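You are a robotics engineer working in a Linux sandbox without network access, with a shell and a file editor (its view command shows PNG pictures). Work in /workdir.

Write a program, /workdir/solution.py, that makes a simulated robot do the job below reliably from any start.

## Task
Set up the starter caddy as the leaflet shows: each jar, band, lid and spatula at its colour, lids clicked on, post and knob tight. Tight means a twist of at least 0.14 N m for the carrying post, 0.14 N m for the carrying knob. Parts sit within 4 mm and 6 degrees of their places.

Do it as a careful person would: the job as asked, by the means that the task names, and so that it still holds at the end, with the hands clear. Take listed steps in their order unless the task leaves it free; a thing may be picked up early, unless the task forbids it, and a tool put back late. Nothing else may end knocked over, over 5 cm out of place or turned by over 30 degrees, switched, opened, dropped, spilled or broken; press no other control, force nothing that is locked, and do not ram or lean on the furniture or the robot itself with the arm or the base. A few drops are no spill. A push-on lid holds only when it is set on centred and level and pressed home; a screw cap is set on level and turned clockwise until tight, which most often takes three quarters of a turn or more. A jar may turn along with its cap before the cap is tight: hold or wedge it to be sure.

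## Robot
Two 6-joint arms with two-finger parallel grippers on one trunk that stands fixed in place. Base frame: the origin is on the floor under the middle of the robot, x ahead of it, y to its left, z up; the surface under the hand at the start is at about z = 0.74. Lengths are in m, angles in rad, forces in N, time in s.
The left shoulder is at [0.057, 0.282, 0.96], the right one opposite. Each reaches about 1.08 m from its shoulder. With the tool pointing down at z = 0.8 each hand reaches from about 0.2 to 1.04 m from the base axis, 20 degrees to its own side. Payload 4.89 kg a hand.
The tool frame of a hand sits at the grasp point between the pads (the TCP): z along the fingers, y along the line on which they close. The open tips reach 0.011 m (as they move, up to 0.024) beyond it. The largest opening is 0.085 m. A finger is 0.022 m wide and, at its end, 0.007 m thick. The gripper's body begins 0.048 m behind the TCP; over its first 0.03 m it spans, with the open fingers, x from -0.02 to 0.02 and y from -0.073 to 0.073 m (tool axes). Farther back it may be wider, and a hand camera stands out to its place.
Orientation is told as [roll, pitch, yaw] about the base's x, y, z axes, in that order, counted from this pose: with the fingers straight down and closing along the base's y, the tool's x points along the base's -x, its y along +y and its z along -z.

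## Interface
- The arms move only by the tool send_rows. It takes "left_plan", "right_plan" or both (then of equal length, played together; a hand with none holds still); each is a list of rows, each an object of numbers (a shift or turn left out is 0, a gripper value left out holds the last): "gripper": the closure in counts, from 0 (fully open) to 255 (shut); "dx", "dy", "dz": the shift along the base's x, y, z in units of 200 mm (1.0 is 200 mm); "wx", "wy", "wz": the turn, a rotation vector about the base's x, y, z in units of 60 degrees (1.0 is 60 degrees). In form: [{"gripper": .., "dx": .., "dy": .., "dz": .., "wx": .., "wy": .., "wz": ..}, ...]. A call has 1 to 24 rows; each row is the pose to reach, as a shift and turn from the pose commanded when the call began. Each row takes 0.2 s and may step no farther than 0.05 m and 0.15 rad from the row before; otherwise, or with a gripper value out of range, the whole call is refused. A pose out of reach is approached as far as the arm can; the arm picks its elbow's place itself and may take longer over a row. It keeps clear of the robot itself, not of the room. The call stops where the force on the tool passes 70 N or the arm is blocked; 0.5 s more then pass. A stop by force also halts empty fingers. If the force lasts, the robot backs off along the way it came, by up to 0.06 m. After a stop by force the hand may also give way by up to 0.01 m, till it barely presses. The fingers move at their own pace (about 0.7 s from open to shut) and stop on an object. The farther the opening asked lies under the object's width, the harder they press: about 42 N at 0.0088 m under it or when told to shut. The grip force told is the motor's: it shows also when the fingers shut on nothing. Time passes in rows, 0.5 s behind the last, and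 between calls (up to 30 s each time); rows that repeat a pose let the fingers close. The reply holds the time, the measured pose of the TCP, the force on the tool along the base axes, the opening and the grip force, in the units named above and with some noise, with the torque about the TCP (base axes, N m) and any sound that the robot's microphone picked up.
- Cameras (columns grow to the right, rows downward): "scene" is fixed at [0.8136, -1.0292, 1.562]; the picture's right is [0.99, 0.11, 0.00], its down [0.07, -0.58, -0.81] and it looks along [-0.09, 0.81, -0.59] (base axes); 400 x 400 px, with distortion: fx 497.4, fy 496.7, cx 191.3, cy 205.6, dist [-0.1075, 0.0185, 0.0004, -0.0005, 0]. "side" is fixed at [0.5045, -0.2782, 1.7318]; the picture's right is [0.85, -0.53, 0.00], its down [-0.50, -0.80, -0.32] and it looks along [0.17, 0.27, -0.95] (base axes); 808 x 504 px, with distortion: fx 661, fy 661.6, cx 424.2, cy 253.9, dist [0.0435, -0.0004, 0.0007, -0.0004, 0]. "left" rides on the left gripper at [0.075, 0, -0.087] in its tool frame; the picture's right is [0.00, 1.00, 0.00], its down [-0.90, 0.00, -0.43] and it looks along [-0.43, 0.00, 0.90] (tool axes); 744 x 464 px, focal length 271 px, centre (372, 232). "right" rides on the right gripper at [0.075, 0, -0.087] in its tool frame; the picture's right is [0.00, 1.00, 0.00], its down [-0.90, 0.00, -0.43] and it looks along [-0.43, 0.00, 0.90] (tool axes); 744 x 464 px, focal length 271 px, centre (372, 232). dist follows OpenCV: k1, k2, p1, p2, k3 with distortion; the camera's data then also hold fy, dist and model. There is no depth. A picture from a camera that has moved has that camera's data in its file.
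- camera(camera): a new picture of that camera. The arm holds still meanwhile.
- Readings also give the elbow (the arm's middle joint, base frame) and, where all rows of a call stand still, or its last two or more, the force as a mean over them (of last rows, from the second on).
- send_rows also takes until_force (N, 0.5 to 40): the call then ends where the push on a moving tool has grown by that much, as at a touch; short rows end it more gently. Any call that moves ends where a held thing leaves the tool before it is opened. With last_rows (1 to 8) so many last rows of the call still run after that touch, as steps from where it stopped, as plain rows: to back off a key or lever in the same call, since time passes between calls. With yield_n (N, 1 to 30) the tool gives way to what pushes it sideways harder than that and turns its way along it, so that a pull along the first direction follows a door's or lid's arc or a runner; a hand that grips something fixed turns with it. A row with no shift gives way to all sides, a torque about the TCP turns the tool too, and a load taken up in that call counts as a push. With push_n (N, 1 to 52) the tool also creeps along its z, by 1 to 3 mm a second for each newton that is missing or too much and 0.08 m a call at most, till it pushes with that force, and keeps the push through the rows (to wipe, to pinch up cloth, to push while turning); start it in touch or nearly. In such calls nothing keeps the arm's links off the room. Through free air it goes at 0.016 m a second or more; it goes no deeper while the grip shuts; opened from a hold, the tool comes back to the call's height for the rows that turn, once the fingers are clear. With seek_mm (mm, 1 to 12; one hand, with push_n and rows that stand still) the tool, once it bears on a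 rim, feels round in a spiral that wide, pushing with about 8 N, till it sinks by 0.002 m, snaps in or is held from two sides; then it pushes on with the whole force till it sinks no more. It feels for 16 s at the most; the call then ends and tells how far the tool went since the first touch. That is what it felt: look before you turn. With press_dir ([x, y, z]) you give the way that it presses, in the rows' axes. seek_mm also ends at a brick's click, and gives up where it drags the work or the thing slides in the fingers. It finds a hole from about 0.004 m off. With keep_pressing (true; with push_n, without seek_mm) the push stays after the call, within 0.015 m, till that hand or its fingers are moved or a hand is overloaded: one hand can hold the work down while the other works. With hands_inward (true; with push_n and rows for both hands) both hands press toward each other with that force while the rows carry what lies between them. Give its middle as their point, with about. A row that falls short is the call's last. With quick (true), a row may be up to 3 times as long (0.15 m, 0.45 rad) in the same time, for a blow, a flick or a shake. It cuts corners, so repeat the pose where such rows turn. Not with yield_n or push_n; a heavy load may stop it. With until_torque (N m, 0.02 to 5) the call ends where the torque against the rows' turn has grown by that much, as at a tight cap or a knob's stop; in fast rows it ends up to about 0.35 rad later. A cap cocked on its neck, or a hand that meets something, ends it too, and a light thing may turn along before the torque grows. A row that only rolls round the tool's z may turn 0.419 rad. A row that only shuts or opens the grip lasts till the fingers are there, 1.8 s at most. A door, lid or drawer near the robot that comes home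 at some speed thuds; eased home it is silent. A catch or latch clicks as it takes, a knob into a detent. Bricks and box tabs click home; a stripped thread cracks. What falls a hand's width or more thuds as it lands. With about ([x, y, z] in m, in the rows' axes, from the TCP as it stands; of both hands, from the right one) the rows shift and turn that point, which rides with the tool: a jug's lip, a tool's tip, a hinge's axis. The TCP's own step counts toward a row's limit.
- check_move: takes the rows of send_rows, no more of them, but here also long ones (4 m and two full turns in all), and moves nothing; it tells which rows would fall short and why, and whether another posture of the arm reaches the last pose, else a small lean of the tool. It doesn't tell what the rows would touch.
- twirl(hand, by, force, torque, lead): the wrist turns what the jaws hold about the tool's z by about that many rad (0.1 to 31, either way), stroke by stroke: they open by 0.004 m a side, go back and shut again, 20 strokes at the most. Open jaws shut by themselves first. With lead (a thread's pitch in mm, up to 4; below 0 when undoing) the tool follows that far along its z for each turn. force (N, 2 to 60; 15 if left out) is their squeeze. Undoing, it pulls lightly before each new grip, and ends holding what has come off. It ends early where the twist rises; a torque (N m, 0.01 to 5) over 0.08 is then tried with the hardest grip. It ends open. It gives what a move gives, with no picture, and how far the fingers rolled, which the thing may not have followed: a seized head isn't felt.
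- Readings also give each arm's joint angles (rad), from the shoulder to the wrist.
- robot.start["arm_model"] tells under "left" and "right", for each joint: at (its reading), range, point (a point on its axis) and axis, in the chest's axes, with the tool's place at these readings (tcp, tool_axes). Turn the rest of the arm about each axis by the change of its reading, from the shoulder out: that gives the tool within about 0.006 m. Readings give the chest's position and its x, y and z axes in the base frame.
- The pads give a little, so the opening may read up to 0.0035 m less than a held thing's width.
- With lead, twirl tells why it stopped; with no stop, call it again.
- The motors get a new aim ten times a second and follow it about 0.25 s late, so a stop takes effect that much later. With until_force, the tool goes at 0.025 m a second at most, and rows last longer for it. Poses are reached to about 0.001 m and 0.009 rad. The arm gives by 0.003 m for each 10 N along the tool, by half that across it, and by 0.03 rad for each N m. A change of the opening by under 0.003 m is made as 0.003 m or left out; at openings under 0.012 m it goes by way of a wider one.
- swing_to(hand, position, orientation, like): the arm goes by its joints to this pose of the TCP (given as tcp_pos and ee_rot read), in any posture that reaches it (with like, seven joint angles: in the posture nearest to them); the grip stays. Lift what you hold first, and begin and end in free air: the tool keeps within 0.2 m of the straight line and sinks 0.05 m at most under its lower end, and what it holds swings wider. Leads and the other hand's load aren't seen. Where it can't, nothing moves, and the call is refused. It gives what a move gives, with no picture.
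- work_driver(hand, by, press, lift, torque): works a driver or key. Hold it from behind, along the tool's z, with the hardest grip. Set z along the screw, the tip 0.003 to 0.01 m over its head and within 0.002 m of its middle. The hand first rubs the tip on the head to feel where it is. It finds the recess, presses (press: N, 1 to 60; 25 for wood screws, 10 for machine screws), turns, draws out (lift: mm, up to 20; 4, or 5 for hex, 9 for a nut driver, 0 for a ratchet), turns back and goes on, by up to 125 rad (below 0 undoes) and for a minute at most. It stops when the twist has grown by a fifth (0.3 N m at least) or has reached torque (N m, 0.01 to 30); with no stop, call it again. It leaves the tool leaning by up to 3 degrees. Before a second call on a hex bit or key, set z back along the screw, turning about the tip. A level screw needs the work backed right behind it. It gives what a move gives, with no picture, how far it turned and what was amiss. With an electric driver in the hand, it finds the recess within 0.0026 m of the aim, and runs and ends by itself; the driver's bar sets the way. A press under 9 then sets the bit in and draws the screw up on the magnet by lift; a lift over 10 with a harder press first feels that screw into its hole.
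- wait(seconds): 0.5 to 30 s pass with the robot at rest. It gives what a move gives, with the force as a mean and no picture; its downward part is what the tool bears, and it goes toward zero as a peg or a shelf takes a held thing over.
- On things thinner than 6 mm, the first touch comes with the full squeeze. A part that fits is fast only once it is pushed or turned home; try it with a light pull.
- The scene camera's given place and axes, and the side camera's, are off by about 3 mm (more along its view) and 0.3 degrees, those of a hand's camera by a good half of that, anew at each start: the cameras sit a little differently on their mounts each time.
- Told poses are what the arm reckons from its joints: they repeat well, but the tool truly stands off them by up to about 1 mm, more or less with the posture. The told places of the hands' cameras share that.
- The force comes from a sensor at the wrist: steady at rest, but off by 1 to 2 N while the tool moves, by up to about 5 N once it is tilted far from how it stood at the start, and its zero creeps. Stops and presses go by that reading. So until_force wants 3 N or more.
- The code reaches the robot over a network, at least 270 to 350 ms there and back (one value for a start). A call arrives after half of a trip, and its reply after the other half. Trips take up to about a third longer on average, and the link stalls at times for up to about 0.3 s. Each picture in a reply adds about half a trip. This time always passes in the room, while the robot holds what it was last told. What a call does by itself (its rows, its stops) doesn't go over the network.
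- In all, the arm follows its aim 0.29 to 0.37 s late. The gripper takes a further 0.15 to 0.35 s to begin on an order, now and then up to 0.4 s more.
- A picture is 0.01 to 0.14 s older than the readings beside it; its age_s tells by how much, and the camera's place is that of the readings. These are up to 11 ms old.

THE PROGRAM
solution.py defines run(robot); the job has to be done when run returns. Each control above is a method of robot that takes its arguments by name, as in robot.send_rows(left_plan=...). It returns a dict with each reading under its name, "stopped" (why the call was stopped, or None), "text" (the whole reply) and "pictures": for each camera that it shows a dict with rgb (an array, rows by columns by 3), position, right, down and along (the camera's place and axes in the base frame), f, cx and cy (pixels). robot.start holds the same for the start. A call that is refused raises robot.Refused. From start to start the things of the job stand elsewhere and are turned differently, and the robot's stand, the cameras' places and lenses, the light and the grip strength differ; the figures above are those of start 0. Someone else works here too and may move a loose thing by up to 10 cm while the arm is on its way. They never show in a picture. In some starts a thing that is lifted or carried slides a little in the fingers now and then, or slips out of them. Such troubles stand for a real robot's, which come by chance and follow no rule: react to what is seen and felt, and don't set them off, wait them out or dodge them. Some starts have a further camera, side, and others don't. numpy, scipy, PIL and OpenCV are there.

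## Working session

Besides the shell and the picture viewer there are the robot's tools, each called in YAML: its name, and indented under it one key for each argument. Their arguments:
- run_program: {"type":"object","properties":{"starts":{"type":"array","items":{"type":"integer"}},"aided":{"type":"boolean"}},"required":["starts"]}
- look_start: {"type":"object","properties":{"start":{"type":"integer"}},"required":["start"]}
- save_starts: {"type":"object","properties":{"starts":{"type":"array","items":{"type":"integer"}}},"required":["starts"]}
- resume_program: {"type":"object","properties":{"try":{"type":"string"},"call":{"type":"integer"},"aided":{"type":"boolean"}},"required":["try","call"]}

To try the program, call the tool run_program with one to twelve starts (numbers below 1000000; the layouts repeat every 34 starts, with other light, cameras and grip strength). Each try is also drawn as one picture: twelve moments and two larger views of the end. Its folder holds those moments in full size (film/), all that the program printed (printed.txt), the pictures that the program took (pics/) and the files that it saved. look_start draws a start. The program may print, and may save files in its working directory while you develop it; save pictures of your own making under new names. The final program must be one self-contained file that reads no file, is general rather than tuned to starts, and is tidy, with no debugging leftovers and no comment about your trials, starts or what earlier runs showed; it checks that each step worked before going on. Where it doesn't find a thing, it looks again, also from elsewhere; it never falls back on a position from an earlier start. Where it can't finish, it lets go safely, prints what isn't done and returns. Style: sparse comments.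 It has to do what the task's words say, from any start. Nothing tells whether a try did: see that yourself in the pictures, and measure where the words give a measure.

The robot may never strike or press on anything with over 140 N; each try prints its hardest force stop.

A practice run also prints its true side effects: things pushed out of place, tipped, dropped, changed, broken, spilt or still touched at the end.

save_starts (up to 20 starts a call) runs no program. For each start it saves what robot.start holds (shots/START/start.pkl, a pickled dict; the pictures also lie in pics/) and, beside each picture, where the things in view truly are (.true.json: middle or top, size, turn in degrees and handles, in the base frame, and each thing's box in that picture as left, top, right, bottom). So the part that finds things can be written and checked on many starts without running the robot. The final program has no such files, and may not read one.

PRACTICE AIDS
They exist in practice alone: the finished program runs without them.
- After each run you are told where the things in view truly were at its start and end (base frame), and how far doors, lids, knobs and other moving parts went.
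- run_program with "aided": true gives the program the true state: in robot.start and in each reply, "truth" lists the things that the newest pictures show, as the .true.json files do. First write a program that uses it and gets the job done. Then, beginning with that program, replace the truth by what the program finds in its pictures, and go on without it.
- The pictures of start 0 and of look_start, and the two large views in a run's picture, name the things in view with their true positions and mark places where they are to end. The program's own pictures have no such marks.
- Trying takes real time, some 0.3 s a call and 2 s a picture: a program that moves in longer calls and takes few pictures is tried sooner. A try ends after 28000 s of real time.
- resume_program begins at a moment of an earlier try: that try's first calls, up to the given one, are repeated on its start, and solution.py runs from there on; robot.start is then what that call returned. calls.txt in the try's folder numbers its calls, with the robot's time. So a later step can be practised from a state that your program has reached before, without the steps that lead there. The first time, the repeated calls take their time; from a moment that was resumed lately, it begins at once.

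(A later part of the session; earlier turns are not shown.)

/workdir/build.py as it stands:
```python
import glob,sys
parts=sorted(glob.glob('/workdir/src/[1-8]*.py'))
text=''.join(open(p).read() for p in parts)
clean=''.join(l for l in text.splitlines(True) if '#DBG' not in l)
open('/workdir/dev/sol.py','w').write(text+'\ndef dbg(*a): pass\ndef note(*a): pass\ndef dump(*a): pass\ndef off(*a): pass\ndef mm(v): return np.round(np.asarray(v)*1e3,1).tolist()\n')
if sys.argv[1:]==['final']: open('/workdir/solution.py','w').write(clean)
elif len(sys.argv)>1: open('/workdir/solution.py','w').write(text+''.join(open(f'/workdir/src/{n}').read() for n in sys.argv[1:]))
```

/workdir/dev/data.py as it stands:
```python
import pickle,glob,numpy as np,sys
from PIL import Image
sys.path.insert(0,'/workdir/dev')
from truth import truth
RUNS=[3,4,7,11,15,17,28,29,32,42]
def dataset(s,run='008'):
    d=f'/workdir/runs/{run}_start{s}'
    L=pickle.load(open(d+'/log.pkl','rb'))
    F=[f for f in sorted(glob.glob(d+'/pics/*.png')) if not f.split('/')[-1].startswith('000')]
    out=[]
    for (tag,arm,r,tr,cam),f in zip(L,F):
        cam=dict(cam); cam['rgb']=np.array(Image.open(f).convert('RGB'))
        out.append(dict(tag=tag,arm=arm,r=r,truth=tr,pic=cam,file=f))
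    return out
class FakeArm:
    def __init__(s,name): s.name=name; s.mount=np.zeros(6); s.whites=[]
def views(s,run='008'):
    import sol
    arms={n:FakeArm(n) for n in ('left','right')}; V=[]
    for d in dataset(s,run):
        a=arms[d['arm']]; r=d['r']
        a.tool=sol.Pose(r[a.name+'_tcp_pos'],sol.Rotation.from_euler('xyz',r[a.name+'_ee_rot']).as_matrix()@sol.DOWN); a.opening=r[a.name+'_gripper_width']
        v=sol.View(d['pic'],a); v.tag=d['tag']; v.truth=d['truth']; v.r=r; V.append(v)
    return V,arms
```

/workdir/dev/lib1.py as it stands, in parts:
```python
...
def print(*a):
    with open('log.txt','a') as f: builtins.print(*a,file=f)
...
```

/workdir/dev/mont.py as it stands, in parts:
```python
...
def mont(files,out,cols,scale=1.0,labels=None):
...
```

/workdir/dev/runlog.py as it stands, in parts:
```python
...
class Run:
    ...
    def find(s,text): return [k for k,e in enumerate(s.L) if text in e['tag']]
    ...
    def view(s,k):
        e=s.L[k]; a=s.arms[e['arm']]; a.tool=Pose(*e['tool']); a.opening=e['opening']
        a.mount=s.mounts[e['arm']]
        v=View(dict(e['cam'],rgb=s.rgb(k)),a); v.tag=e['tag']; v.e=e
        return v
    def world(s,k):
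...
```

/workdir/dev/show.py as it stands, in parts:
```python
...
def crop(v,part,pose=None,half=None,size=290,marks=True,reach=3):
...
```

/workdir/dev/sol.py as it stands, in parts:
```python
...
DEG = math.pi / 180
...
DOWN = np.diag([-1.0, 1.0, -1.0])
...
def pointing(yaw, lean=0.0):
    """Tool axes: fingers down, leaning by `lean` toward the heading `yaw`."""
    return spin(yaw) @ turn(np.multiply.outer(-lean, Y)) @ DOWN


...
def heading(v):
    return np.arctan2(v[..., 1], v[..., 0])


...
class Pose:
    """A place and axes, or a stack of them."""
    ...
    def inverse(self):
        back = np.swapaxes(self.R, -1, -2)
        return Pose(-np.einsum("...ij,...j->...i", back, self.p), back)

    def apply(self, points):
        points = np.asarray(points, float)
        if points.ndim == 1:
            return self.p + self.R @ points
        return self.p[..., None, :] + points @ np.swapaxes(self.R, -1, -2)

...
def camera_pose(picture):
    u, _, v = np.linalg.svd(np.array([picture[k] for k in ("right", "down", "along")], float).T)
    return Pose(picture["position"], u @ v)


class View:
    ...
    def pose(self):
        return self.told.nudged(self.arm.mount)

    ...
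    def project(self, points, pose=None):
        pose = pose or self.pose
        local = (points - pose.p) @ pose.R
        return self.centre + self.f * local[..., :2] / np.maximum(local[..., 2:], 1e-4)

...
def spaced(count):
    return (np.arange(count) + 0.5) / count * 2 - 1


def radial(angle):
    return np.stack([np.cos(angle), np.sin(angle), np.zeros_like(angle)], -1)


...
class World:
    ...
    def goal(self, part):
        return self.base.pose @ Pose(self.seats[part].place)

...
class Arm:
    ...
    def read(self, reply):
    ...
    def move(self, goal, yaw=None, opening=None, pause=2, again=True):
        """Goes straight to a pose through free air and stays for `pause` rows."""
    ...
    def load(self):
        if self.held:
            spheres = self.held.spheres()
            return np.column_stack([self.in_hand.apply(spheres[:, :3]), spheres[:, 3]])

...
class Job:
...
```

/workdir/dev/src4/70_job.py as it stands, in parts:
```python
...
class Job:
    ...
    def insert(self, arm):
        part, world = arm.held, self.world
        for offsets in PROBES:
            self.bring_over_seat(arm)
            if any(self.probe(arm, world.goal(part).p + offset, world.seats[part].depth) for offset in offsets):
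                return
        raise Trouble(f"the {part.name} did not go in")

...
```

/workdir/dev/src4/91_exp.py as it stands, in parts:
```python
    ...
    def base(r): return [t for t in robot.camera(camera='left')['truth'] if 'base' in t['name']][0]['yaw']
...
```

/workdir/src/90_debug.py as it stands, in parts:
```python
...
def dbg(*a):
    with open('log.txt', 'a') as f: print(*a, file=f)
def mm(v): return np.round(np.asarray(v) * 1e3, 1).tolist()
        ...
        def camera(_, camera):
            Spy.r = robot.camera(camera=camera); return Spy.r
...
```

View /tmp/a.png

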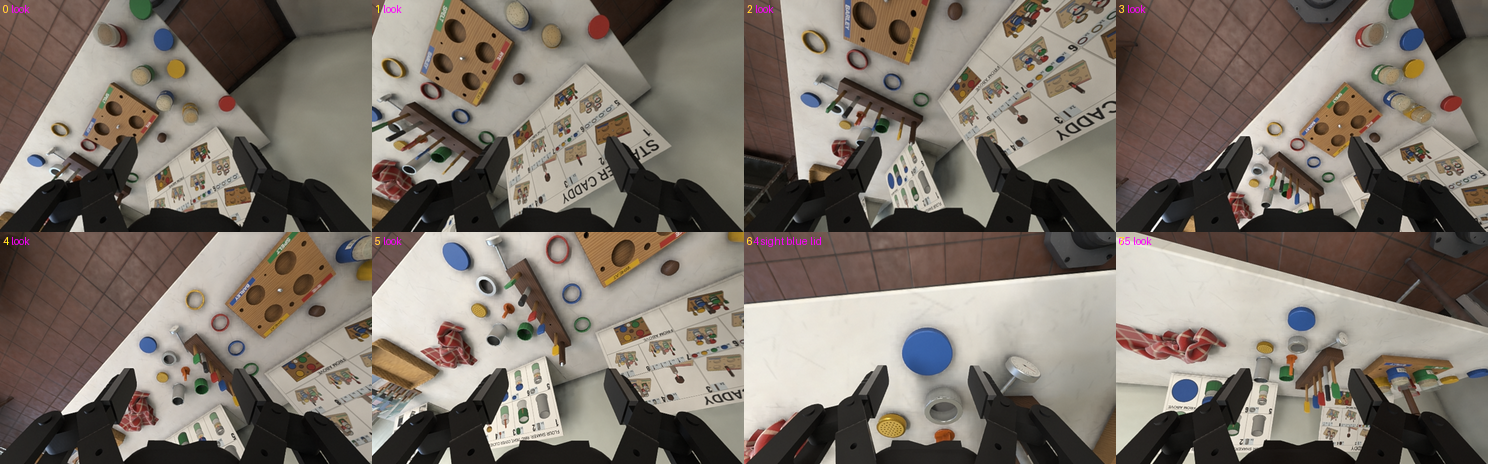

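```bash
cd /workdir; ls /tmp/w | wc -l; grep -v "cand\|^found\|  base" runs/019_start59/log.txt | awk '/^blue spatula t/{f=1} f' | head -110 | cut -c1-170
```

```text
10
blue spatula t 1268 right lean 0 w 21.0 39.0 cost 0.9 
  sight 106 0.93 0.88 [2.5, -0.8, 0.0] tilt [1.7, 2.4]
  gripped 22.1 26.0 [0.1, 0.5, 0.0]
  hold 108 0.94 [0.3, 0.9, 0.0] 0.1 TRUE-est [-1.3, -0.8, -0.5] tilt 0
  hold 109 0.81 [-0.2, 0.2, 0.1] 0.1 TRUE-est [-0.2, -0.6, 0.1] tilt 0
  probe [0.0, 0.0] [0.1, 0.0] 4 True height 22.1 of 22.0 [-0.1, -0.5] [-0.2, 0.4, 0.3]
  hold 110 0.8 [-0.1, -0.1, 0.0] 0.1 TRUE-est [-0.3, -0.6, -0.3] tilt 0
  probe [0.0, 0.0] [-0.0, 0.0] 4 True height 21.9 of 22.0 [0.4, -0.2] [0.0, 0.0, 0.3]
  hold 111 0.83 [-0.0, -0.1, 0.0] 0.1 TRUE-est [-0.7, -1.4, -0.2] tilt 0
  probe [-0.6, 0.7] [0.1, -0.0] 4 True height 22.0 of 22.0 [0.2, -0.0] [-0.3, 0.4, 0.7]
  hold 112 0.82 [-0.0, 0.3, 0.0] 0.2 TRUE-est [0.0, -0.8, 0.4] tilt 0
  probe [0.6, -0.7] [0.4, -0.0] 4 True height 21.8 of 22.0 [0.1, -0.5] [-0.4, 0.0, 0.2]
  hold 113 0.81 [-0.0, -0.1, -0.0] 0.0 TRUE-est [-0.4, -0.9, -0.4] tilt 0
  probe [-0.9, -0.2] [-0.2, -0.1] 4 True height 20.7 of 22.0 [-0.6, -0.2] [-0.2, 0.3, 0.5]
  hold 114 0.81 [0.0, -0.1, -0.0] 0.1 TRUE-est [-0.3, -0.7, 0.4] tilt 1
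  probe [0.3, 0.9] [-0.1, 0.5] 4 True height 21.7 of 22.0 [-0.2, 0.7] [-0.5, 0.6, 0.6]
  hold 115 0.79 [-0.0, 0.2, -0.0] 0.1 TRUE-est [-0.5, -0.9, -0.5] tilt 0
  probe [-0.3, -0.9] [-0.4, 0.6] 4 True height 21.4 of 22.0 [-0.4, 0.1] [-0.3, 0.3, 0.1]
  hold 116 0.77 [-0.0, -0.0, 0.0] 0.0 TRUE-est [-0.0, -1.0, -0.2] tilt 0
  probe [0.9, 0.2] [0.7, -0.5] 4 True height 21.7 of 22.0 [0.7, -0.5] [0.0, 0.3, -0.1]
  hold 117 0.78 [0.0, 0.0, -0.0] 0.0 TRUE-est [-0.4, -1.3, -0.4] tilt 0
  probe [-1.5, 0.4] [0.3, 0.1] 4 True height 21.8 of 22.0 [0.1, 0.0] [-0.1, -0.1, 0.2]
  hold 118 0.8 [0.0, -0.0, -0.0] 0.0 TRUE-est [-0.6, -1.4, -0.1] tilt 0
  probe [-0.4, 1.5] [-0.2, -0.1] 4 True height 21.9 of 22.0 [-0.3, -0.1] [0.1, 0.0, 0.3]
  hold 119 0.77 [-0.0, 0.0, -0.0] 0.0 TRUE-est [-0.3, -1.3, 0.3] tilt 0
  probe [0.4, -1.5] [-0.0, -0.5] 4 True height 21.7 of 22.0 [0.1, -0.5] [-0.1, 0.2, 0.3]
  hold 120 0.79 [0.0, 0.1, -0.0] 0.1 TRUE-est [0.2, -0.7, -0.2] tilt 0
  probe [1.5, -0.4] [-0.4, -0.0] 4 True height 21.8 of 22.0 [-0.5, -0.1] [0.1, 0.1, 0.1]
  hold 121 0.8 [-0.1, -0.1, 0.0] 0.1 TRUE-est [-0.5, -0.7, 0.5] tilt 0
  probe [-1.2, 1.3] [0.4, -0.2] 4 True height 20.9 of 22.0 [-0.9, -0.8] [-0.5, 0.4, 0.2]
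  hold 122 0.8 [-0.0, 0.2, 0.0] 0.1 TRUE-est [-0.5, -1.1, 0.4] tilt 0
  probe [1.2, -1.3] [-0.4, 0.6] 4 True height 21.9 of 22.0 [-0.4, 0.6] [-0.3, 0.5, 0.3]
  hold 123 0.79 [-0.0, -0.0, 0.0] 0.0 TRUE-est [-0.4, -0.8, 0.1] tilt 0
  probe [-1.1, -1.1] [0.3, -0.0] 4 True height 20.8 of 22.0 [-0.4, 0.7] [-0.6, 0.8, 0.3]
  hold 124 0.79 [-0.1, -0.0, 0.0] 0.0 TRUE-est [0.1, -0.9, 0.4] tilt 0
  probe [1.1, 1.1] [-0.3, -0.1] 4 True height 21.7 of 22.0 [-0.1, -0.0] [0.1, 0.2, 0.0]
  hold 125 0.8 [-0.1, -0.0, 0.0] 0.0 TRUE-est [-0.4, -1.8, -0.3] tilt 0
  probe [-1.8, -0.4] [0.6, 0.3] 4 True height 20.7 of 22.0 [0.0, -0.1] [-0.2, 0.1, -0.2]
  hold 126 0.81 [-0.0, 0.0, -0.0] 0.0 TRUE-est [-0.2, -1.4, 0.0] tilt 0
  probe [0.5, 1.7] [-0.2, 0.2] 4 True height 21.8 of 22.0 [0.3, -0.3] [0.5, 0.0, 0.5]
  hold 127 0.79 [0.0, -0.0, -0.0] 0.0 TRUE-est [0.0, -1.5, 0.1] tilt 0
  probe [-0.5, -1.7] [0.5, 0.2] 4 True height 21.8 of 22.0 [0.4, 0.3] [0.1, 0.0, 0.2]
  hold 128 0.77 [0.0, 0.1, -0.0] 0.0 TRUE-est [0.0, -1.3, -0.2] tilt 0
  probe [1.8, 0.4] [-0.0, 0.1] 4 True height 21.9 of 22.0 [0.2, 0.2] [0.2, 0.4, 0.0]
  hold 129 0.8 [-0.1, -0.0, 0.0] 0.0 TRUE-est [-0.3, -0.7, 0.2] tilt 0
  probe [-2.1, 1.1] [-0.3, 0.8] 4 True height 21.6 of 22.0 [-0.3, 0.9] [0.0, 0.4, 0.2]
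  hold 130 0.79 [0.0, 0.0, 0.0] 0.0 TRUE-est [-0.8, -1.2, 0.0] tilt 0
  probe [-1.0, 2.2] [-0.3, 0.2] 4 True height 21.9 of 22.0 [-0.7, 0.1] [-0.2, 0.2, 0.2]
  hold 131 0.8 [0.0, -0.1, -0.0] 0.1 TRUE-est [-0.3, -1.7, -0.1] tilt 0
  probe [1.0, -2.2] [0.0, 0.3] 4 True height 21.9 of 22.0 [-0.1, 0.6] [0.1, 0.2, -0.4]
  hold 132 0.78 [-0.0, 0.1, -0.0] 0.1 TRUE-est [-0.2, -1.5, -0.1] tilt 0
  probe [2.1, -1.1] [-0.2, 0.1] 4 True height 21.8 of 22.0 [-0.3, -0.0] [-0.1, 0.1, 0.0]
  hold 133 0.78 [0.0, -0.0, -0.0] 0.0 TRUE-est [0.2, -1.5, -0.2] tilt 0
  probe [-1.9, 2.0] [-0.2, 0.4] 4 True height 21.8 of 22.0 [-0.0, 0.3] [0.0, -0.1, -0.1]
  hold 134 0.8 [-0.0, 0.1, -0.0] 0.0 TRUE-est [0.0, -1.1, -0.2] tilt 0
  probe [1.8, -2.0] [-0.3, 0.2] 4 True height 22.1 of 22.0 [-0.4, 0.2] [-0.1, 0.2, 0.2]
TROUBLE the blue spatula did not go in
  hold 135 0.97 [0.0, -0.3, -0.0] 0.1 TRUE-est [-0.9, -1.0, -0.3] tilt 0
  probe [0.0, 0.0] [-0.3, 0.3] 4 True height -0.1 of 24.0 [0.0, 0.8] [-0.4, 0.2, 0.6]
  locate blue spatula [832.5, -164.5, 787.0] [136, 137, 138] 0.7 [833.3, -164.8, 745.6]
  close [136, 137, 138, 139, 140] 0.49 [833.6, -164.4, 746.0] 0 TRUE-est [-0.7, -0.8, 0.0] tilt 1
blue spatula t 1676 right lean 0 w 21.0 39.0 cost 0.7 
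  sight 141 0.6 0.54 [0.2, -0.1, 0.0] tilt [1.4, 1.0]
  gripped 22.1 24.9 [0.1, -0.1, 0.3]
  hold 143 0.73 [0.3, 1.1, 0.0] 0.2 TRUE-est [-1.0, -0.5, -0.1] tilt 1
  hold 144 0.55 [0.0, -0.0, 0.0] 0.1 TRUE-est [-0.4, -0.4, 0.2] tilt 0
  probe [0.0, 0.0] [-0.7, 0.1] 4 True height 21.1 of 22.0 [-1.1, -0.3] [0.0, -0.1, -0.7]
  hold 145 0.53 [-0.2, 0.1, 1.3] 0.1 TRUE-est [-1.0, -0.4, 1.4] tilt 0
  probe [0.0, 0.0] [-0.3, -0.2] 4 True height 19.9 of 22.0 [-0.5, -0.3] [0.1, -0.2, -0.2]
  hold 146 0.61 [-0.0, -0.1, -0.0] 0.1 TRUE-est [-1.1, -1.3, 0.9] tilt 0
  probe [-0.6, 0.7] [-0.4, -0.3] 4 True height 19.6 of 22.0 [-0.8, -0.3] [0.0, -0.4, -0.4]
  hold 147 0.61 [0.0, -0.0, 0.0] 0.0 TRUE-est [-0.5, -1.0, 1.2] tilt 1
  probe [0.6, -0.7] [-0.1, -0.2] 4 True height 20.5 of 22.0 [-0.3, -0.1] [0.1, -0.2, 0.1]
  hold 148 0.63 [0.0, 0.0, 0.0] 0.0 TRUE-est [-1.1, -0.7, 1.1] tilt 0
  probe [-0.9, -0.2] [-0.0, 0.1] 4 True height -1.4 of 22.0 [-0.1, -0.1] [0.3, 0.0, 0.0]
  confirm blue spatula 149 0.67 0.48 [0.1, 0.5, -0.1] [-8.9, -1.2] mid [0.1, -0.6] -180 TRUE-est [0.7, -1.7, 0.1] tilt 0
green spatula t 1775 right lean 0 w 21.0 39.0 cost 0.8 
  sight 150 0.93 0.92 [1.3, 1.2, 0.0] tilt [2.1, 2.4]
  gripped 22.1 24.5 [0.1, -0.2, 0.0]
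  hold 152 0.9 [-0.2, 0.5, 0.1] 0.1 TRUE-est [-1.3, -1.0, 0.2] tilt 0
  hold 153 0.92 [-0.2, 0.1, 0.2] 0.1 TRUE-est [-0.5, -1.2, -0.1] tilt 0
  probe [0.0, 0.0] [0.2, -0.4] 4 True height 21.6 of 22.0 [0.2, -0.7] [0.1, -0.3, 0.1]
  hold 154 0.94 [-0.1, 0.0, 0.1] 0.0 TRUE-est [-0.3, -1.2, 0.1] tilt 0
  probe [0.0, 0.0] [0.1, 0.6] 4 True height 21.5 of 22.0 [0.4, 0.4] [0.3, 0.3, 0.3]
  hold 155 0.94 [-0.0, 0.1, 0.0] 0.0 TRUE-est [0.2, -1.7, 0.1] tilt 0
  probe [-0.6, 0.7] [-0.1, 0.1] 4 True height 21.8 of 22.0 [-0.2, 0.3] [0.4, -0.1, 0.0]
  hold 156 0.95 [-0.1, 0.0, 0.0] 0.0 TRUE-est [0.1, -1.0, 0.1] tilt 0
  probe [0.6, -0.7] [-0.5, -0.1] 4 True height 21.5 of 22.0 [0.2, 0.2] [0.1, -0.3, -0.1]
  hold 157 0.93 [-0.0, 0.0, -0.0] 0.0 TRUE-est [-0.4, -1.8, 0.4] tilt 0
  probe [-0.9, -0.2] [0.4, 0.1] 4 True height 20.7 of 22.0 [0.0, -0.5] [0.1, 0.0, 0.4]
  hold 158 0.96 [0.0, 0.0, -0.0] 0.1 TRUE-est [-0.4, -1.2, -0.1] tilt 0
  probe [0.3, 0.9] [-0.2, 0.0] 4 True height 21.7 of 22.0 [0.2, 0.2] [0.2, -0.1, 0.4]
  hold 159 0.9 [-0.0, 0.1, -0.0] 0.0 TRUE-est [-0.1, -1.3, -0.1] tilt 0
  probe [-0.3, -0.9] [-0.1, 0.1] 4 True height 21.3 of 22.0 [-0.5, 0.2] [-0.2, 0.1, 0.4]
  hold 160 0.93 [-0.0, 0.1, 0.0] 0.0 TRUE-est [-0.3, -1.7, -0.2] tilt 0
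  probe [0.9, 0.2] [0.5, 0.1] 4 True height 21.7 of 22.0 [-0.2, -0.4] [0.3, -0.3, 0.3]
  hold 161 0.93 [-0.0, -0.1, 0.0] 0.0 TRUE-est [-0.8, -1.1, 0.1] tilt 0
  probe [-1.5, 0.4] [-0.2, 0.4] 4 True height 20.5 of 22.0 [-0.6, -0.5] [-0.4, -0.8, 0.2]
  hold 162 0.88 [-0.0, 0.1, -0.0] 0.0 TRUE-est [-0.4, -0.9, 0.5] tilt 0
  probe [-0.4, 1.5] [0.2, 0.2] 4 True height 21.6 of 22.0 [0.2, 0.1] [0.0, 0.1, 0.4]
  hold 163 0.93 [-0.0, -0.0, 0.0] 0.0 TRUE-est [-0.7, -1.0, 0.0] tilt 0
  probe [0.4, -1.5] [-0.3, -0.4] 4 True height 21.6 of 22.0 [0.2, -0.1] [0.0, 0.3, 0.5]
  hold 164 0.91 [-0.0, 0.1, -0.0] 0.1 TRUE-est [-0.6, -1.3, -0.2] tilt 0
  probe [1.5, -0.4] [0.5, -0.0] 4 True height 21.6 of 22.0 [-0.1, -0.6] [0.2, -0.1, 0.5]
  hold 165 0.95 [0.0, -0.1, -0.0] 0.1 TRUE-est [0.2, -0.9, 0.2] tilt 0
  probe [-1.2, 1.3] [0.3, 0.1] 4 True height 21.7 of 22.0 [0.7, 0.2] [-0.1, -0.5, 0.1]
  hold 166 0.92 [0.0, 0.1, -0.0] 0.0 TRUE-est [0.0, -1.1, 0.0] tilt 0
  probe [1.2, -1.3] [0.0, -0.2] 4 True height 21.6 of 22.0 [-0.1, -0.5] [-0.2, 0.0, 0.4]
  hold 167 0.89 [-0.0, 0.0, -0.0] 0.0 TRUE-est [0.3, -1.5, -0.1] tilt 0
  probe [-1.1, -1.1] [-0.0, 0.6] 4 True height 20.8 of 22.0 [-0.1, 0.4] [-0.1, -0.5, 0.6]
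```

```bash
cd /workdir && rm -f /tmp/a.png; python - <<'E'
import sys;sys.path.insert(0,'dev')
from runlog import *
np.set_printoptions(precision=3,suppress=True)
r=Run('019_start59'); ims=[]
for k in (109,148,153):
    v=r.view(k); W=r.world(k+1); e=r.L[k]; part=W.named[e['held']]; part.pose=v.tool@Pose(*r.L[k+1]['in_hand']) if r.L[k+1]['in_hand'] else v.tool@Pose(*e['in_hand'])
    im=Image.fromarray(v.rgb); ims.append(im.crop((122,0,622,380)))
    g=W.goal(part); c=v.project(part.pose.p); s=8; half=32
    M=np.array([[s,0,250-s*c[0]],[0,s,190-s*c[1]]])
    z=Image.fromarray(cv2.warpAffine(v.rgb,M,(500,380),flags=cv2.INTER_CUBIC)); d=ImageDraw.Draw(z)
    for P,col in ((g.apply(0.006*radial(math.pi*spaced(24))+0.022*Z),(0,255,255)),(part.pose.apply(0.0055*radial(math.pi*spaced(24))),(255,0,255))):
        for q in v.project(P): u=M@[*q,1]; d.ellipse([u[0]-1,u[1]-1,u[0]+1,u[1]+1],fill=col)
    ims.append(z)
    print(k,[ (t['name'],t['centre'],t['yaw']) for t in e['truth'] if 'base' in t['name']],W.base.pose.p,heading(W.base.pose.R[:,0])/DEG, v.arm.mount*1e3, e['arm'],v.tool.R[:,0])
mont(ims,'/tmp/a.png',2)
E
```

```text
109 [('caddy base', [0.619, -0.023, 0.76], -137.0)] [ 0.619 -0.023  0.74 ] -136.6893674751748 [ 0.554 -0.971  2.43   1.294 -2.851 -1.451] right [ 0.685 -0.728  0.001]
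148 [('caddy base', [0.619, -0.023, 0.76], -137.0)] [ 0.619 -0.023  0.74 ] -136.7180299516495 [ 0.554 -0.971  2.43   1.294 -2.851 -1.451] right [ 0.684 -0.73  -0.001]
153 [('caddy base', [0.619, -0.023, 0.76], -137.0)] [ 0.619 -0.022  0.74 ] -136.7206136323105 [ 0.554 -0.971  2.43   1.294 -2.851 -1.451] right [ 0.686 -0.727  0.006]
```

View /tmp/a.png

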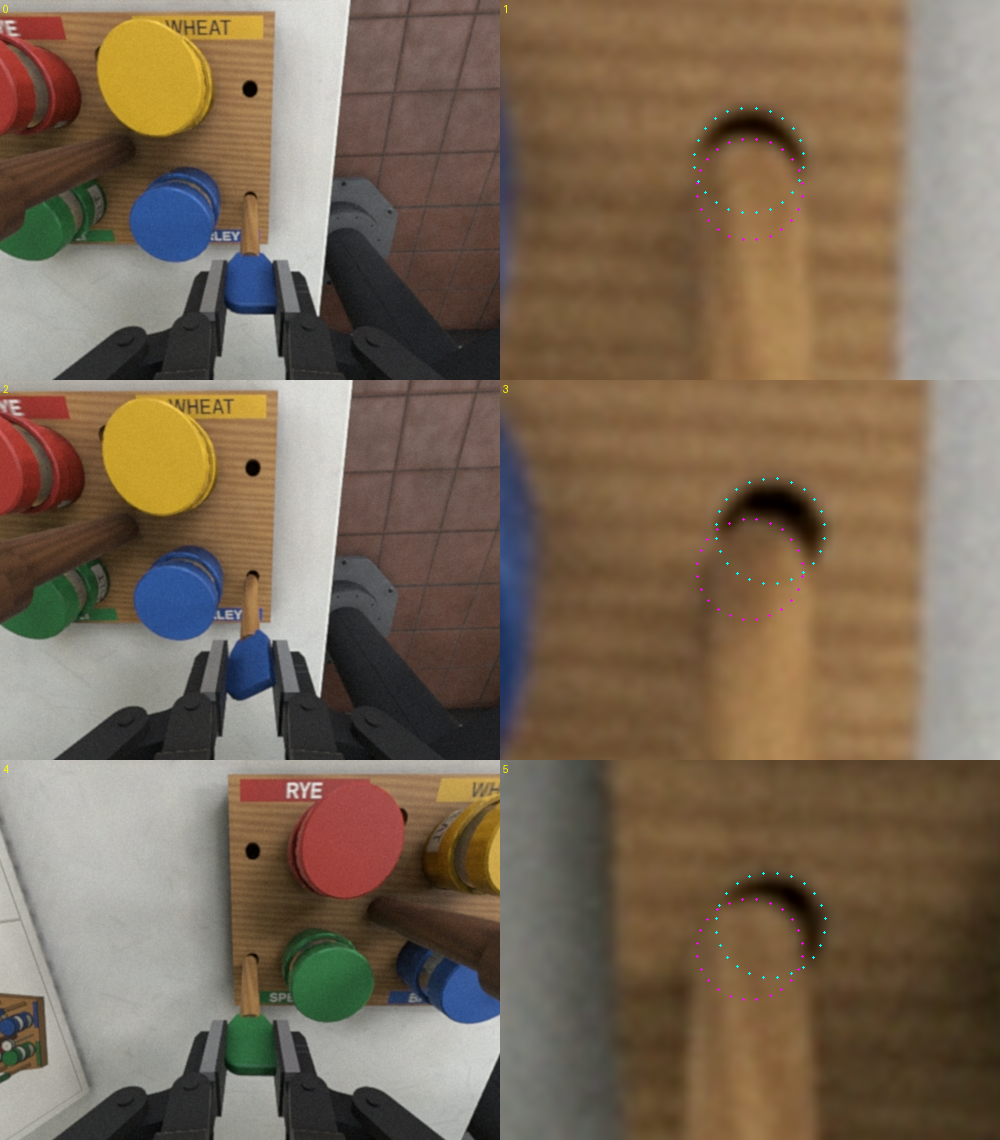

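```bash
cd /workdir && cat > dev/spstat.py <<'E'
import sys,glob,re
kind=sys.argv[1]
for d in [d for p in sys.argv[2:] for d in sorted(glob.glob('/workdir/runs/'+p))]:
    try: T=open(d+'/log.txt').read().splitlines()
    except Exception: continue
    out=[];cur=None
    for l in T:
        m=re.match(r'^(\w+ )?(\w+) t \d+ (\w+) lean (-?\d+) w ([\d.]+)',l)
        if m:
            cur=[m.group(3)[0],m.group(4),m.group(5),0,None] if m.group(2)==kind else None
            if cur: out.append(cur)
        if l.startswith('TROUBLE'):
            if cur: cur[4]='X'
            cur=None
        if cur and l.startswith('  probe') and '] 4 ' in l: cur[3]+=1; cur[4]=l.split(']')[0].split('[')[1]
    print(d.split('/')[-1],' | '.join(f'{a} l{b} w{c[:-2]} n{n}'+(f' ({o})' if n>1 or o=="X" else '') for a,b,c,n,o in out[:12]))
E
python dev/spstat.py spatula '019*' '015*' '013*'; python dev/spstat.py pen '019*' '015*'; python dev/spstat.py thermometer '019*'
```

```text
019_start39 r l0 w21 n1 | r l0 w21 n2 (0.0, 0.0) | r l7 w6 n1 | r l0 w21 n1
019_start50 r l7 w21 n1 | r l0 w21 n1 | r l22 w21 n1 | r l0 w21 n1
019_start52 r l0 w21 n1 | r l0 w21 n1 | r l0 w6 n1 | r l0 w21 n1
019_start53 r l0 w21 n1 | r l0 w21 n1 | r l0 w6 n1 | r l0 w21 n1
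019_start59 r l0 w21 n26 (X) | r l0 w21 n5 (-0.9, -0.2) | r l0 w21 n26 (X) | r l7 w6 n1 | r l7 w6 n1 | r l0 w21 n17 (-1.8, -0.4)
019_start60 r l7 w21 n1 | r l0 w21 n1 | r l22 w21 n1 | r l0 w21 n1
019_start67 r l0 w21 n0 (X) | r l0 w21 n1 | r l0 w21 n1 | r l0 w6 n1 | r l0 w21 n2 (0.0, 0.0)
019_start71 r l0 w21 n1 | r l0 w21 n1 | r l15 w21 n1 | r l0 w21 n1
019_start72 r l7 w21 n2 (0.0, 0.0) | r l0 w21 n1 | r l22 w21 n1 | r l0 w21 n3 (0.6, 0.6)
019_start76 r l0 w21 n4 (0.6, -0.6) | r l0 w21 n7 (-0.2, -0.9) | r l15 w6 n2 (0.0, 0.0) | r l0 w21 n17 (-1.7, -0.5)
019_start79 r l0 w21 n0 | r l0 w21 n1 | r l0 w21 n0 (X) | l l0 w6 n5 (0.8, -0.4) | r l0 w6 n0 (X) | r l0 w6 n1 | r l22 w21 n0 (X) | l l7 w6 n26 (X)
019_start96 r l0 w21 n1 | r l0 w21 n1 | r l0 w6 n1 | r l0 w21 n1
015_start35 r l15 w21 n1 | r l0 w21 n1 | r l22 w21 n1 | r l7 w21 n1
015_start37 r l0 w21 n1 | r l0 w21 n1 | r l15 w21 n1 | r l0 w21 n1
013_start35 r l15 w21 n2 (-0.0, -0.3) | r l0 w21 n1 | r l22 w21 n1 | r l8 w21 n1
013_start37 
013_start38 r l8 w21 n1 | r l0 w21 n1 | r l22 w21 n1 | r l0 w21 n1
013_start43 r l0 w21 n32 (X)
013_start48 r l8 w21 n0 (X)
013_start54 
013_start56 r l0 w21 n3 (-0.5, 0.2) | r l0 w21 n1 | r l0 w6 n1 | r l0 w21 n3 (0.2, -0.4)
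013_start58 r l0 w21 n1 | r l0 w21 n1 | l l15 w6 n1 | r l0 w21 n1
013_start61 
013_start65 
013_start66 
013_start68 r l0 w21 n1 | r l0 w21 n1 | r l15 w21 n1 | r l0 w21 n1
019_start39 r l0 w14 n1
019_start50 r l0 w14 n1
019_start52 r l0 w14 n1
019_start53 r l0 w14 n1 | r l7 w14 n0 (X)
019_start59 r l0 w14 n0 (X) | r l86 w13 n0 (X)
019_start60 r l0 w14 n1
019_start67 r l0 w14 n1
019_start71 r l0 w14 n1
019_start72 r l0 w14 n2 (0.0, 0.0)
019_start76 r l0 w14 n1
019_start79 l l7 w14 n0 (X) | l l0 w14 n1
019_start96 r l0 w14 n1
015_start35 r l7 w14 n1
015_start37 r l0 w14 n1 (X)
019_start39 r l52 w5 n0 (X) | r l52 w5 n1 (X) | r l0 w36 n1 (X) | r l0 w36 n1 (X)
019_start50 r l41 w36 n1
019_start52 r l109 w5 n26 (X) | r l101 w5 n1 | r l45 w36 n1
019_start53 r l109 w36 n0 (X) | r l105 w36 n0 (X) | r l105 w36 n0 (X) | r l0 w36 n0 (X) | r l0 w36 n0 (X)
019_start59 r l105 w36 n1 | r l45 w36 n1 (X) | r l0 w36 n1 (X)
019_start60 r l45 w36 n1
019_start67 r l71 w36 n1 | r l38 w36 n0 (X) | r l52 w36 n4 (X) | r l0 w36 n0 | r l0 w36 n1 (X) | r l0 w36 n1 (X)
019_start71 r l112 w5 n1 | l l41 w36 n1
019_start72 r l41 w36 n0 (X) | r l52 w5 n0 (X) | r l52 w5 n1 (X) | r l0 w36 n1 (X) | r l0 w36 n1
019_start76 r l101 w5 n0 (X) | r l105 w5 n0 (X) | r l98 w5 n0 (X)
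019_start79 l l52 w36 n1 (X)
019_start96 r l79 w36 n1 | l l41 w36 n1
```

```bash
cd /workdir && python - <<'E'
import sys;sys.path.insert(0,'dev')
from runlog import *
np.set_printoptions(precision=1,suppress=True)
for name in ('019_start59','019_start76','019_start60','019_start39'):
    r=Run(name); out=[]
    for k in r.find('over')[:60]:
        e=r.L[k]
        if not e['held'] or k+1>=len(r.L): continue
        W=r.world(k); part=W.named[e['held']]; T=Pose(*e['tool']); P=T@Pose(*e['in_hand'])
        out.append(f"{k}{e['held'].split()[-1][:3]}{((P.p-W.goal(part).p)@T.R*1e3)[:2]}")
    print(name,' '.join(out))
E
python - <<'E'
import json,glob,pickle,numpy as np,sys
sys.path.insert(0,'/workdir/dev')
from sol import *
np.set_printoptions(precision=2,suppress=True)
for s in range(0,34,3):
    st=pickle.load(open(f'/workdir/shots/{s}/start.pkl','rb'))
    T=Pose(st['right_tcp_pos'],Rotation.from_euler('xyz',st['right_ee_rot']).as_matrix()@DOWN)
    c=T.inverse()@camera_pose(st['pictures']['right']); print(s,c.p*1e3,c.R[:,0]*1e3,c.R[:,2]*1e3,st['right_ee_rot'],st['pictures']['right']['f'])
E
```

```text
019_start59 22pos[-6.1 -1.8] 28kno[ 0.  -0.6] 34jar[-8.  -1.2] 38jar[-0.4 -0.9] 43jar[-7.8 -1.2] 47jar[ 0.2 -1. ] 51ban[ 1.1 -0. ] 52ban[-1.2 -0.4] 61ban[-4.4  0.8] 65ban[-1.1  0.1] 69ban[0.1 0.3] 80ban[-0.7  0.1] 84lid[-2.9  0.4] 90lid[-3.  -0.1] 96lid[-0.2  0.3] 102lid[-1.4  0.4] 109spa[ 0.6 -2.3] 110spa[ 0.1 -2.2] 111spa[ 1.5 -2. ] 112spa[-0.1 -2.1] 113spa[ 0.1 -2.3] 114spa[ 2.5 -2.8] 115spa[ 0.7 -1.8] 116spa[ 1.7 -2.3] 117spa[ 1.8 -3. ] 118spa[ 0.1 -1.8] 119spa[ 1.9 -3.1] 120spa[-0.3 -1.5] 121spa[ 1.7 -1.5] 122spa[ 1.5 -4.1] 123spa[ 0.5 -1.4] 124spa[ 1.9 -2.7] 125spa[ 1.2 -1.3] 126spa[ 1.7 -3. ] 127spa[ 1.4 -3. ] 128spa[-0.3 -1.6] 129spa[ 1.5 -1.9] 130spa[ 1.2 -0.5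] 131spa[ 1.2 -3.4] 132spa[ 0.9 -1.6] 133spa[ 1.3 -2.7] 134spa[ 0.8 -1.5] 135spa[   7.  -335.6] 144spa[ 0.5 -2.1] 145spa[ 1.1 -3. ] 146spa[ 1.1 -3.2] 147spa[ 2.1 -2.3] 148spa[-0.3 -2.2] 153spa[ 1.5 -2.3] 154spa[ 0.5 -1.9] 155spa[ 0.4 -1.3] 156spa[ 1.2 -3.1] 157spa[ 0.6 -1.8] 158spa[ 0.6 -2.6] 159spa[ 1.5 -1.3] 160spa[ 1.  -2.2] 161spa[ 0.9 -3. ] 162spa[ 1.7 -2.6] 163spa[ 0.6 -3.1] 164spa[ 1.9 -1.5]
019_start76 22pos[-5.9 -0.3] 28kno[-0.6  0.3] 34jar[-7.5 -0. ] 38jar[-8.   0.7] 42jar[0.1 1.2] 52jar[0.1 0.6] 56ban[-0.1  0.2] 60ban[0.3 0.6] 64ban[1.6 0.1] 68ban[0.7 0.5] 72lid[-0.5 -1.9] 73lid[-0.6 -1.7] 74lid[-0.5 -2.7] 75lid[-1.3 -1.9] 88lid[-0.3 -0.2] 94lid[0.9 0.1] 95lid[ 0.9 -0.4] 101lid[-0.   0.8] 108spa[-0.9 -1.3] 109spa[-0.6 -3.1] 110spa[-0.5 -3.4] 111spa[ 1. -1.] 116spa[-0.8 -2.1] 117spa[ 0.3 -3.4] 118spa[-1.1 -2.2] 119spa[ 0.1 -3. ] 120spa[-1.1 -1.9] 121spa[-0.2 -3.4] 122spa[-0.2 -1. ] 127spa[-9.7 -0.8] 128spa[-9.5 -0.5] 133spa[-0.2 -1.7] 134spa[-0.9 -2.3] 135spa[-1.1 -1.5] 136spa[-0.8 -1.1] 137spa[-1.7 -3.2] 138spa[-1.1 -2.4] 139spa[-1.3 -1.6] 140spa[-1.  -1.4] 141spa[-1.  -1.5] 142spa[-1.1 -1.1] 143spa[-0.5 -2.3] 144spa[-0.6 -2.6] 145spa[-1.4 -2.3] 146spa[-1.1 -0.7] 147spa[-0.1 -1.8] 148spa[-0.3 -1.8] 149spa[-1.4 -1.2] 154pen[-0.2 -1.3]
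019_start60 22pos[-9.3  0.3] 28kno[ 0.3 -0.2] 40jar[ 0.1 -0.7] 44jar[-7.3 -0.3] 48jar[-0.3  0.5] 52jar[-0.5  0.5] 56ban[-5.7  0.3] 60ban[-7.2  0.4] 64ban[0.3 0.1] 68ban[ 1.1 -0.2] 79lid[ 1.  -0.2] 85lid[0.7 0. ] 91lid[ 0.7 -0.3] 97lid[0.2 0.6] 104spa[-3.   0.6] 109spa[ 0.6 -0.8] 114spa[-13.   -0.2] 119spa[ 0.7 -0.7] 124pen[ 0.9 -0.1] 129the[-34.4   0.2] 130the[-38.4   0.3]
019_start39 22pos[-5.3 -1.3] 28kno[ 0.4 -0.1] 34jar[ 0.1 -0.4] 38jar[-7.4  0.2] 42jar[ 0.7 -0. ] 52jar[ 0.7 -0.1] 56ban[-0.4 -1. ] 60ban[-0.2  0. ] 64ban[ 0.8 -0.3] 68ban[-0.4 -1.8] 72lid[ 1.1 -0. ] 78lid[ 1.1 -1.7] 79lid[ 1.  -2.1] 80lid[ 0.2 -2.1] 81lid[ 1.1 -2.3] 82lid[-0.2 -1.3] 83lid[ 1.3 -1.9] 84lid[ 0.7 -2.5] 90lid[-0.3 -0.8] 97lid[ 1.5 -0.2] 104spa[-0.  -1.3] 109spa[-0.3 -1.6] 110spa[ 0.2 -1.9] 115spa[-3.3  0.5] 120spa[-0.  -1.1] 125pen[-0.4 -1.5] 130the[-39.6  -2. ] 131the[401.9   0.8] 140the[-39.5  -0.8] 149the[0.3 0.1] 158the[0.8 0.5]
0 [ 75.    0.9 -87.2] [   0.3 1000.     1.7] [-430.33   -1.4   902.67] [0.0, 0.0, 0.0] 271.1
3 [ 74.17  -0.57 -87.25] [   1.31 1000.      2.4 ] [-431.5    -1.6   902.11] [-0.002, 0.002, 0.0] 271.1
6 [ 74.3    0.45 -87.1 ] [   0.7  1000.      0.39] [-431.39   -0.05  902.17] [0.0, 0.0, -0.002] 271.1
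9 [ 75.     0.86 -87.1 ] [  -0.46 1000.      0.09] [-429.89   -0.28  902.88] [-0.001, 0.0, 0.002] 271.1
12 [ 75.     0.85 -87.  ] [   2.29 1000.      0.8 ] [-431.1     0.27  902.3 ] [0.0, 0.0, -0.002] 271.1
15 [ 75.33  -0.69 -87.35] [   1.74 1000.     -1.7 ] [-430.39    2.29  902.64] [-0.001, -0.002, 0.0] 271.1
18 [ 75.9  -0.4 -87.1] [  -0.09 1000.      0.4 ] [-430.82   -0.4   902.44] [0.0, 0.0, 0.0] 271.1
21 [ 75.9   1.  -87.3] [   1.06 1000.     -0.01] [-429.89    0.46  902.88] [0.0, 0.0, 0.0] 271.1
24 [ 75.7   0.  -87.4] [   0.88 1000.      0.98] [-430.42   -0.51  902.63] [0.0, 0.0, 0.0] 271.1
27 [ 74.37   0.4  -87.15] [   0.99 1000.      0.06] [-431.94    0.37  901.9 ] [0.0, 0.002, 0.0] 271.1
30 [ 74.3   0.2 -87. ] [  -0.12 1000.     -0.66] [-430.09    0.54  902.78] [0.0, 0.0, 0.0] 271.1
33 [ 73.9   0.1 -87.1] [  -0.88 1000.     -0.09] [-429.77   -0.3   902.94] [0.0, 0.0, 0.0] 271.1
```

```bash
cd /workdir; cat > src/91_exp.py <<'E'


def run(robot):
    job = Job(robot); np.set_printoptions(precision=2, suppress=True, linewidth=200)
    for arm in job.arms[1:]:
        c = arm.from_camera.inverse(); dbg('start', c.p * 1e3, c.R[:, 0] * 1e3, c.R[:, 2] * 1e3)
        for p, yaw, lean in (((0.54, -0.136, 1.02), 0, 0), ((0.54, -0.136, 1.02), 60, 0), ((0.54, -0.136, 1.02), 130, 0), ((0.54, -0.136, 1.02), 0, 0), ((0.54, -0.136, 1.02), -70, 0), ((0.54, -0.136, 1.02), -130, 0), ((0.54, -0.136, 1.02), 0, 0), ((0.75, -0.136, 1.05), 0, 0), ((0.5, -0.3, 1.1), 0, 0), ((0.5, -0.3, 1.1), 0, 30)):
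            arm.move(Pose(p, pointing(yaw * DEG, lean * DEG)))
            for k in range(2):
                r = robot.camera(camera=arm.name); c = arm.tool.inverse() @ camera_pose(r['pictures'][arm.name])
                dbg(yaw, lean, c.p * 1e3, c.R[:, 0] * 1e3, c.R[:, 2] * 1e3, 'world', arm.tool.R @ (c.p - (0.075, 0, -0.087)) * 1e3, mm(arm.tool.p))
                arm.read(robot.wait(seconds=0.5))
    dbg(list(r), r['text'], {k: v for k, v in r['pictures'][arm.name].items() if k != 'rgb'})
E
python build.py 90_debug.py 91_exp.py
```

```text
(no output)
```

run_program:
  starts: [59]
  aided: true

```text
start 59: the program ran to its end; ended at 75 s after 50 calls; force stops 0; side effects: none; picture: runs/021_start59/film.png
truly, at the start (base frame, m): caddy base middle [0.619, -0.023, 0.76], turned -137.0 degrees; rye starter jar middle [0.4, -0.015, 0.779], turned -159.0 degrees; level band middle [0.731, -0.127, 0.746], turned -53.0 degrees; jar spatula middle [0.799, -0.192, 0.812], turned -50.0 degrees; wheat starter jar middle [0.599, 0.172, 0.779], turned 79.0 degrees; level band middle [0.63, -0.214, 0.746], turned -51.0 degrees; jar spatula middle [0.896, -0.112, 0.812], turned -50.0 degrees; spelt starter jar middle [0.487, 0.097, 0.779], turned -68.0 degrees; level band middle [0.837, 0.046, 0.746], turned -35.0 degrees; jar spatula middle [0.735, -0.246, 0.812], turned -50.0 degrees; barley starter jar middle [0.413, 0.146, 0.779], turned -81.0 degrees; level band middle [0.792, -0.069, 0.746], turned -43.0 degrees; jar spatula middle [0.832, -0.165, 0.812], turned -50.0 degrees; long thermometer middle [0.996, -0.043, 0.75], turned 55.0 degrees; marker pen middle [0.767, -0.219, 0.81], turned -50.0 degrees; jar lid middle [0.547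, 0.356, 0.748], turned 79.0 degrees
truly, at the end (base frame, m): caddy base middle [0.619, -0.023, 0.76], turned -137.0 degrees; rye starter jar middle [0.4, -0.015, 0.779], turned -159.0 degrees; level band middle [0.731, -0.127, 0.746], turned -53.0 degrees; jar spatula middle [0.799, -0.192, 0.812], turned -50.0 degrees; wheat starter jar middle [0.599, 0.172, 0.779], turned 79.0 degrees; level band middle [0.63, -0.214, 0.746], turned -51.0 degrees; jar spatula middle [0.896, -0.112, 0.812], turned -50.0 degrees; spelt starter jar middle [0.487, 0.097, 0.779], turned -68.0 degrees; level band middle [0.837, 0.046, 0.746], turned -35.0 degrees; jar spatula middle [0.735, -0.246, 0.812], turned -50.0 degrees; barley starter jar middle [0.413, 0.146, 0.779], turned -81.0 degrees; level band middle [0.792, -0.069, 0.746], turned -43.0 degrees; jar spatula middle [0.832, -0.165, 0.812], turned -50.0 degrees; long thermometer middle [0.996, -0.043, 0.75], turned 55.0 degrees; marker pen middle [0.767, -0.219, 0.81], turned -50.0 degrees; jar lid middle [0.547, 0.356, 0.748], turned 79.0 degrees
```

```bash
cd /workdir && cut -c1-900 runs/021_start59/log.txt
```

```text
start [ 74.2    0.95 -87.  ] [  -1.49 1000.     -0.41] [-430.62   -0.27  902.53]
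0 0 [ 74.4    0.75 -87.2 ] [  -1.63 1000.     -0.48] [-430.74   -0.27  902.48] world [0.6  0.75 0.2 ] [539.6, -136.0, 1019.8]
0 0 [ 74.5    0.85 -87.1 ] [  -1.58 1000.     -0.43] [-430.74   -0.29  902.48] world [0.5  0.85 0.1 ] [539.7, -136.1, 1019.9]
60 0 [ 74.05  -0.28 -87.3 ] [  -0.05 1000.      0.79] [-430.73   -0.73  902.48] world [0.72 0.68 0.3 ] [539.6, -136.0, 1019.8]
60 0 [ 74.05  -0.28 -87.3 ] [  -0.05 1000.      0.79] [-430.73   -0.73  902.48] world [0.72 0.68 0.3 ] [539.6, -136.0, 1019.8]
130 0 [ 74.99  -1.14 -87.2 ] [  -0.64 1000.      0.18] [-430.74   -0.44  902.47] world [0.87 0.73 0.2 ] [539.6, -135.9, 1019.8]
130 0 [ 74.99  -1.14 -87.2 ] [  -0.64 1000.      0.18] [-430.74   -0.44  902.47] world [0.87 0.73 0.2 ] [539.6, -135.9, 1019.8]
0 0 [ 74.3    0.65 -87.  ] [  -0.14 1000.     -1.  ] [-431.59    0.84  902.07] world [ 0.7   0.65 -0.  ] [540.1, -135.9, 1019.6]
0 0 [ 74.3    0.65 -87.  ] [  -0.04 1000.     -0.97] [-431.59    0.86  902.07] world [ 0.7   0.65 -0.  ] [540.1, -135.9, 1019.6]
-70 0 [ 75.39   1.01 -87.1 ] [  -0.96 1000.     -0.11] [-430.61   -0.32  902.54] world [0.81 0.72 0.1 ] [540.1, -135.8, 1019.6]
-70 0 [ 75.39   1.01 -87.1 ] [  -0.85 1000.     -0.18] [-430.62   -0.2   902.54] world [0.81 0.72 0.1 ] [540.1, -135.8, 1019.6]
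-130 0 [ 76.3    0.05 -86.9 ] [   0.62 1000.     -0.54] [-430.7     0.75  902.5 ] world [ 0.87  0.97 -0.1 ] [540.1, -135.8, 1019.6]
-130 0 [ 76.3   0.2 -86.9] [  -1.38 1000.     -0.54] [-430.69   -0.11  902.5 ] world [ 0.98  0.87 -0.1 ] [540.1, -135.8, 1019.6]
0 0 [ 74.13   0.88 -87.35] [  -1.59 1000.     -0.45] [-429.86   -0.27  902.89] world [0.87 0.87 0.35] [539.9, -135.7, 1020.1]
0 0 [ 74.13   0.88 -87.45] [  -1.68 1000.     -0.47] [-429.78   -0.29  902.93] world [0.87 0.87 0.45] [539.9, -135.7, 1020.0]
0 0 [ 74.63   1.08 -87.25] [  -1.3  1000.     -0.55] [-429.82   -0.06  902.91] world [0.37 1.07 0.25] [750.1, -136.2, 1049.9]
0 0 [ 74.63   1.08 -87.25] [  -1.4  1000.     -0.57] [-429.82   -0.08  902.91] world [0.37 1.07 0.25] [750.1, -136.2, 1049.9]
0 0 [ 74.03   0.48 -87.35] [  -1.3  1000.     -0.45] [-430.18   -0.15  902.74] world [0.97 0.47 0.35] [500.4, -300.0, 1100.1]
0 0 [ 74.13   0.58 -87.25] [  -1.3 1000.    -0.5] [-430.22   -0.11  902.72] world [0.87 0.57 0.25] [500.5, -300.0, 1100.1]
0 30 [ 74.33   0.55 -86.62] [  -0.13 1000.      0.14] [-430.14   -0.18  902.76] world [ 0.77  0.55 -0.  ] [499.4, -299.9, 1100.7]
0 30 [ 74.37   0.55 -86.75] [  -0.02 1000.      0.09] [-430.01   -0.09  902.82] world [0.67 0.55 0.1 ] [499.5, -299.9, 1100.6]
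['stopped', 'text', 'taken', 'truth', 'pictures'] taken {'position': array([ 0.39, -0.3 ,  1.14]), 'right': array([-0.,  1., -0.]), 'down': array([0.57, 0.  , 0.82]), 'along': array([ 0.82,  0.  , -0.57]), 'f': 271.1, 'cx': 372.0, 'cy': 232.0, 'age_s': 0.022}
```

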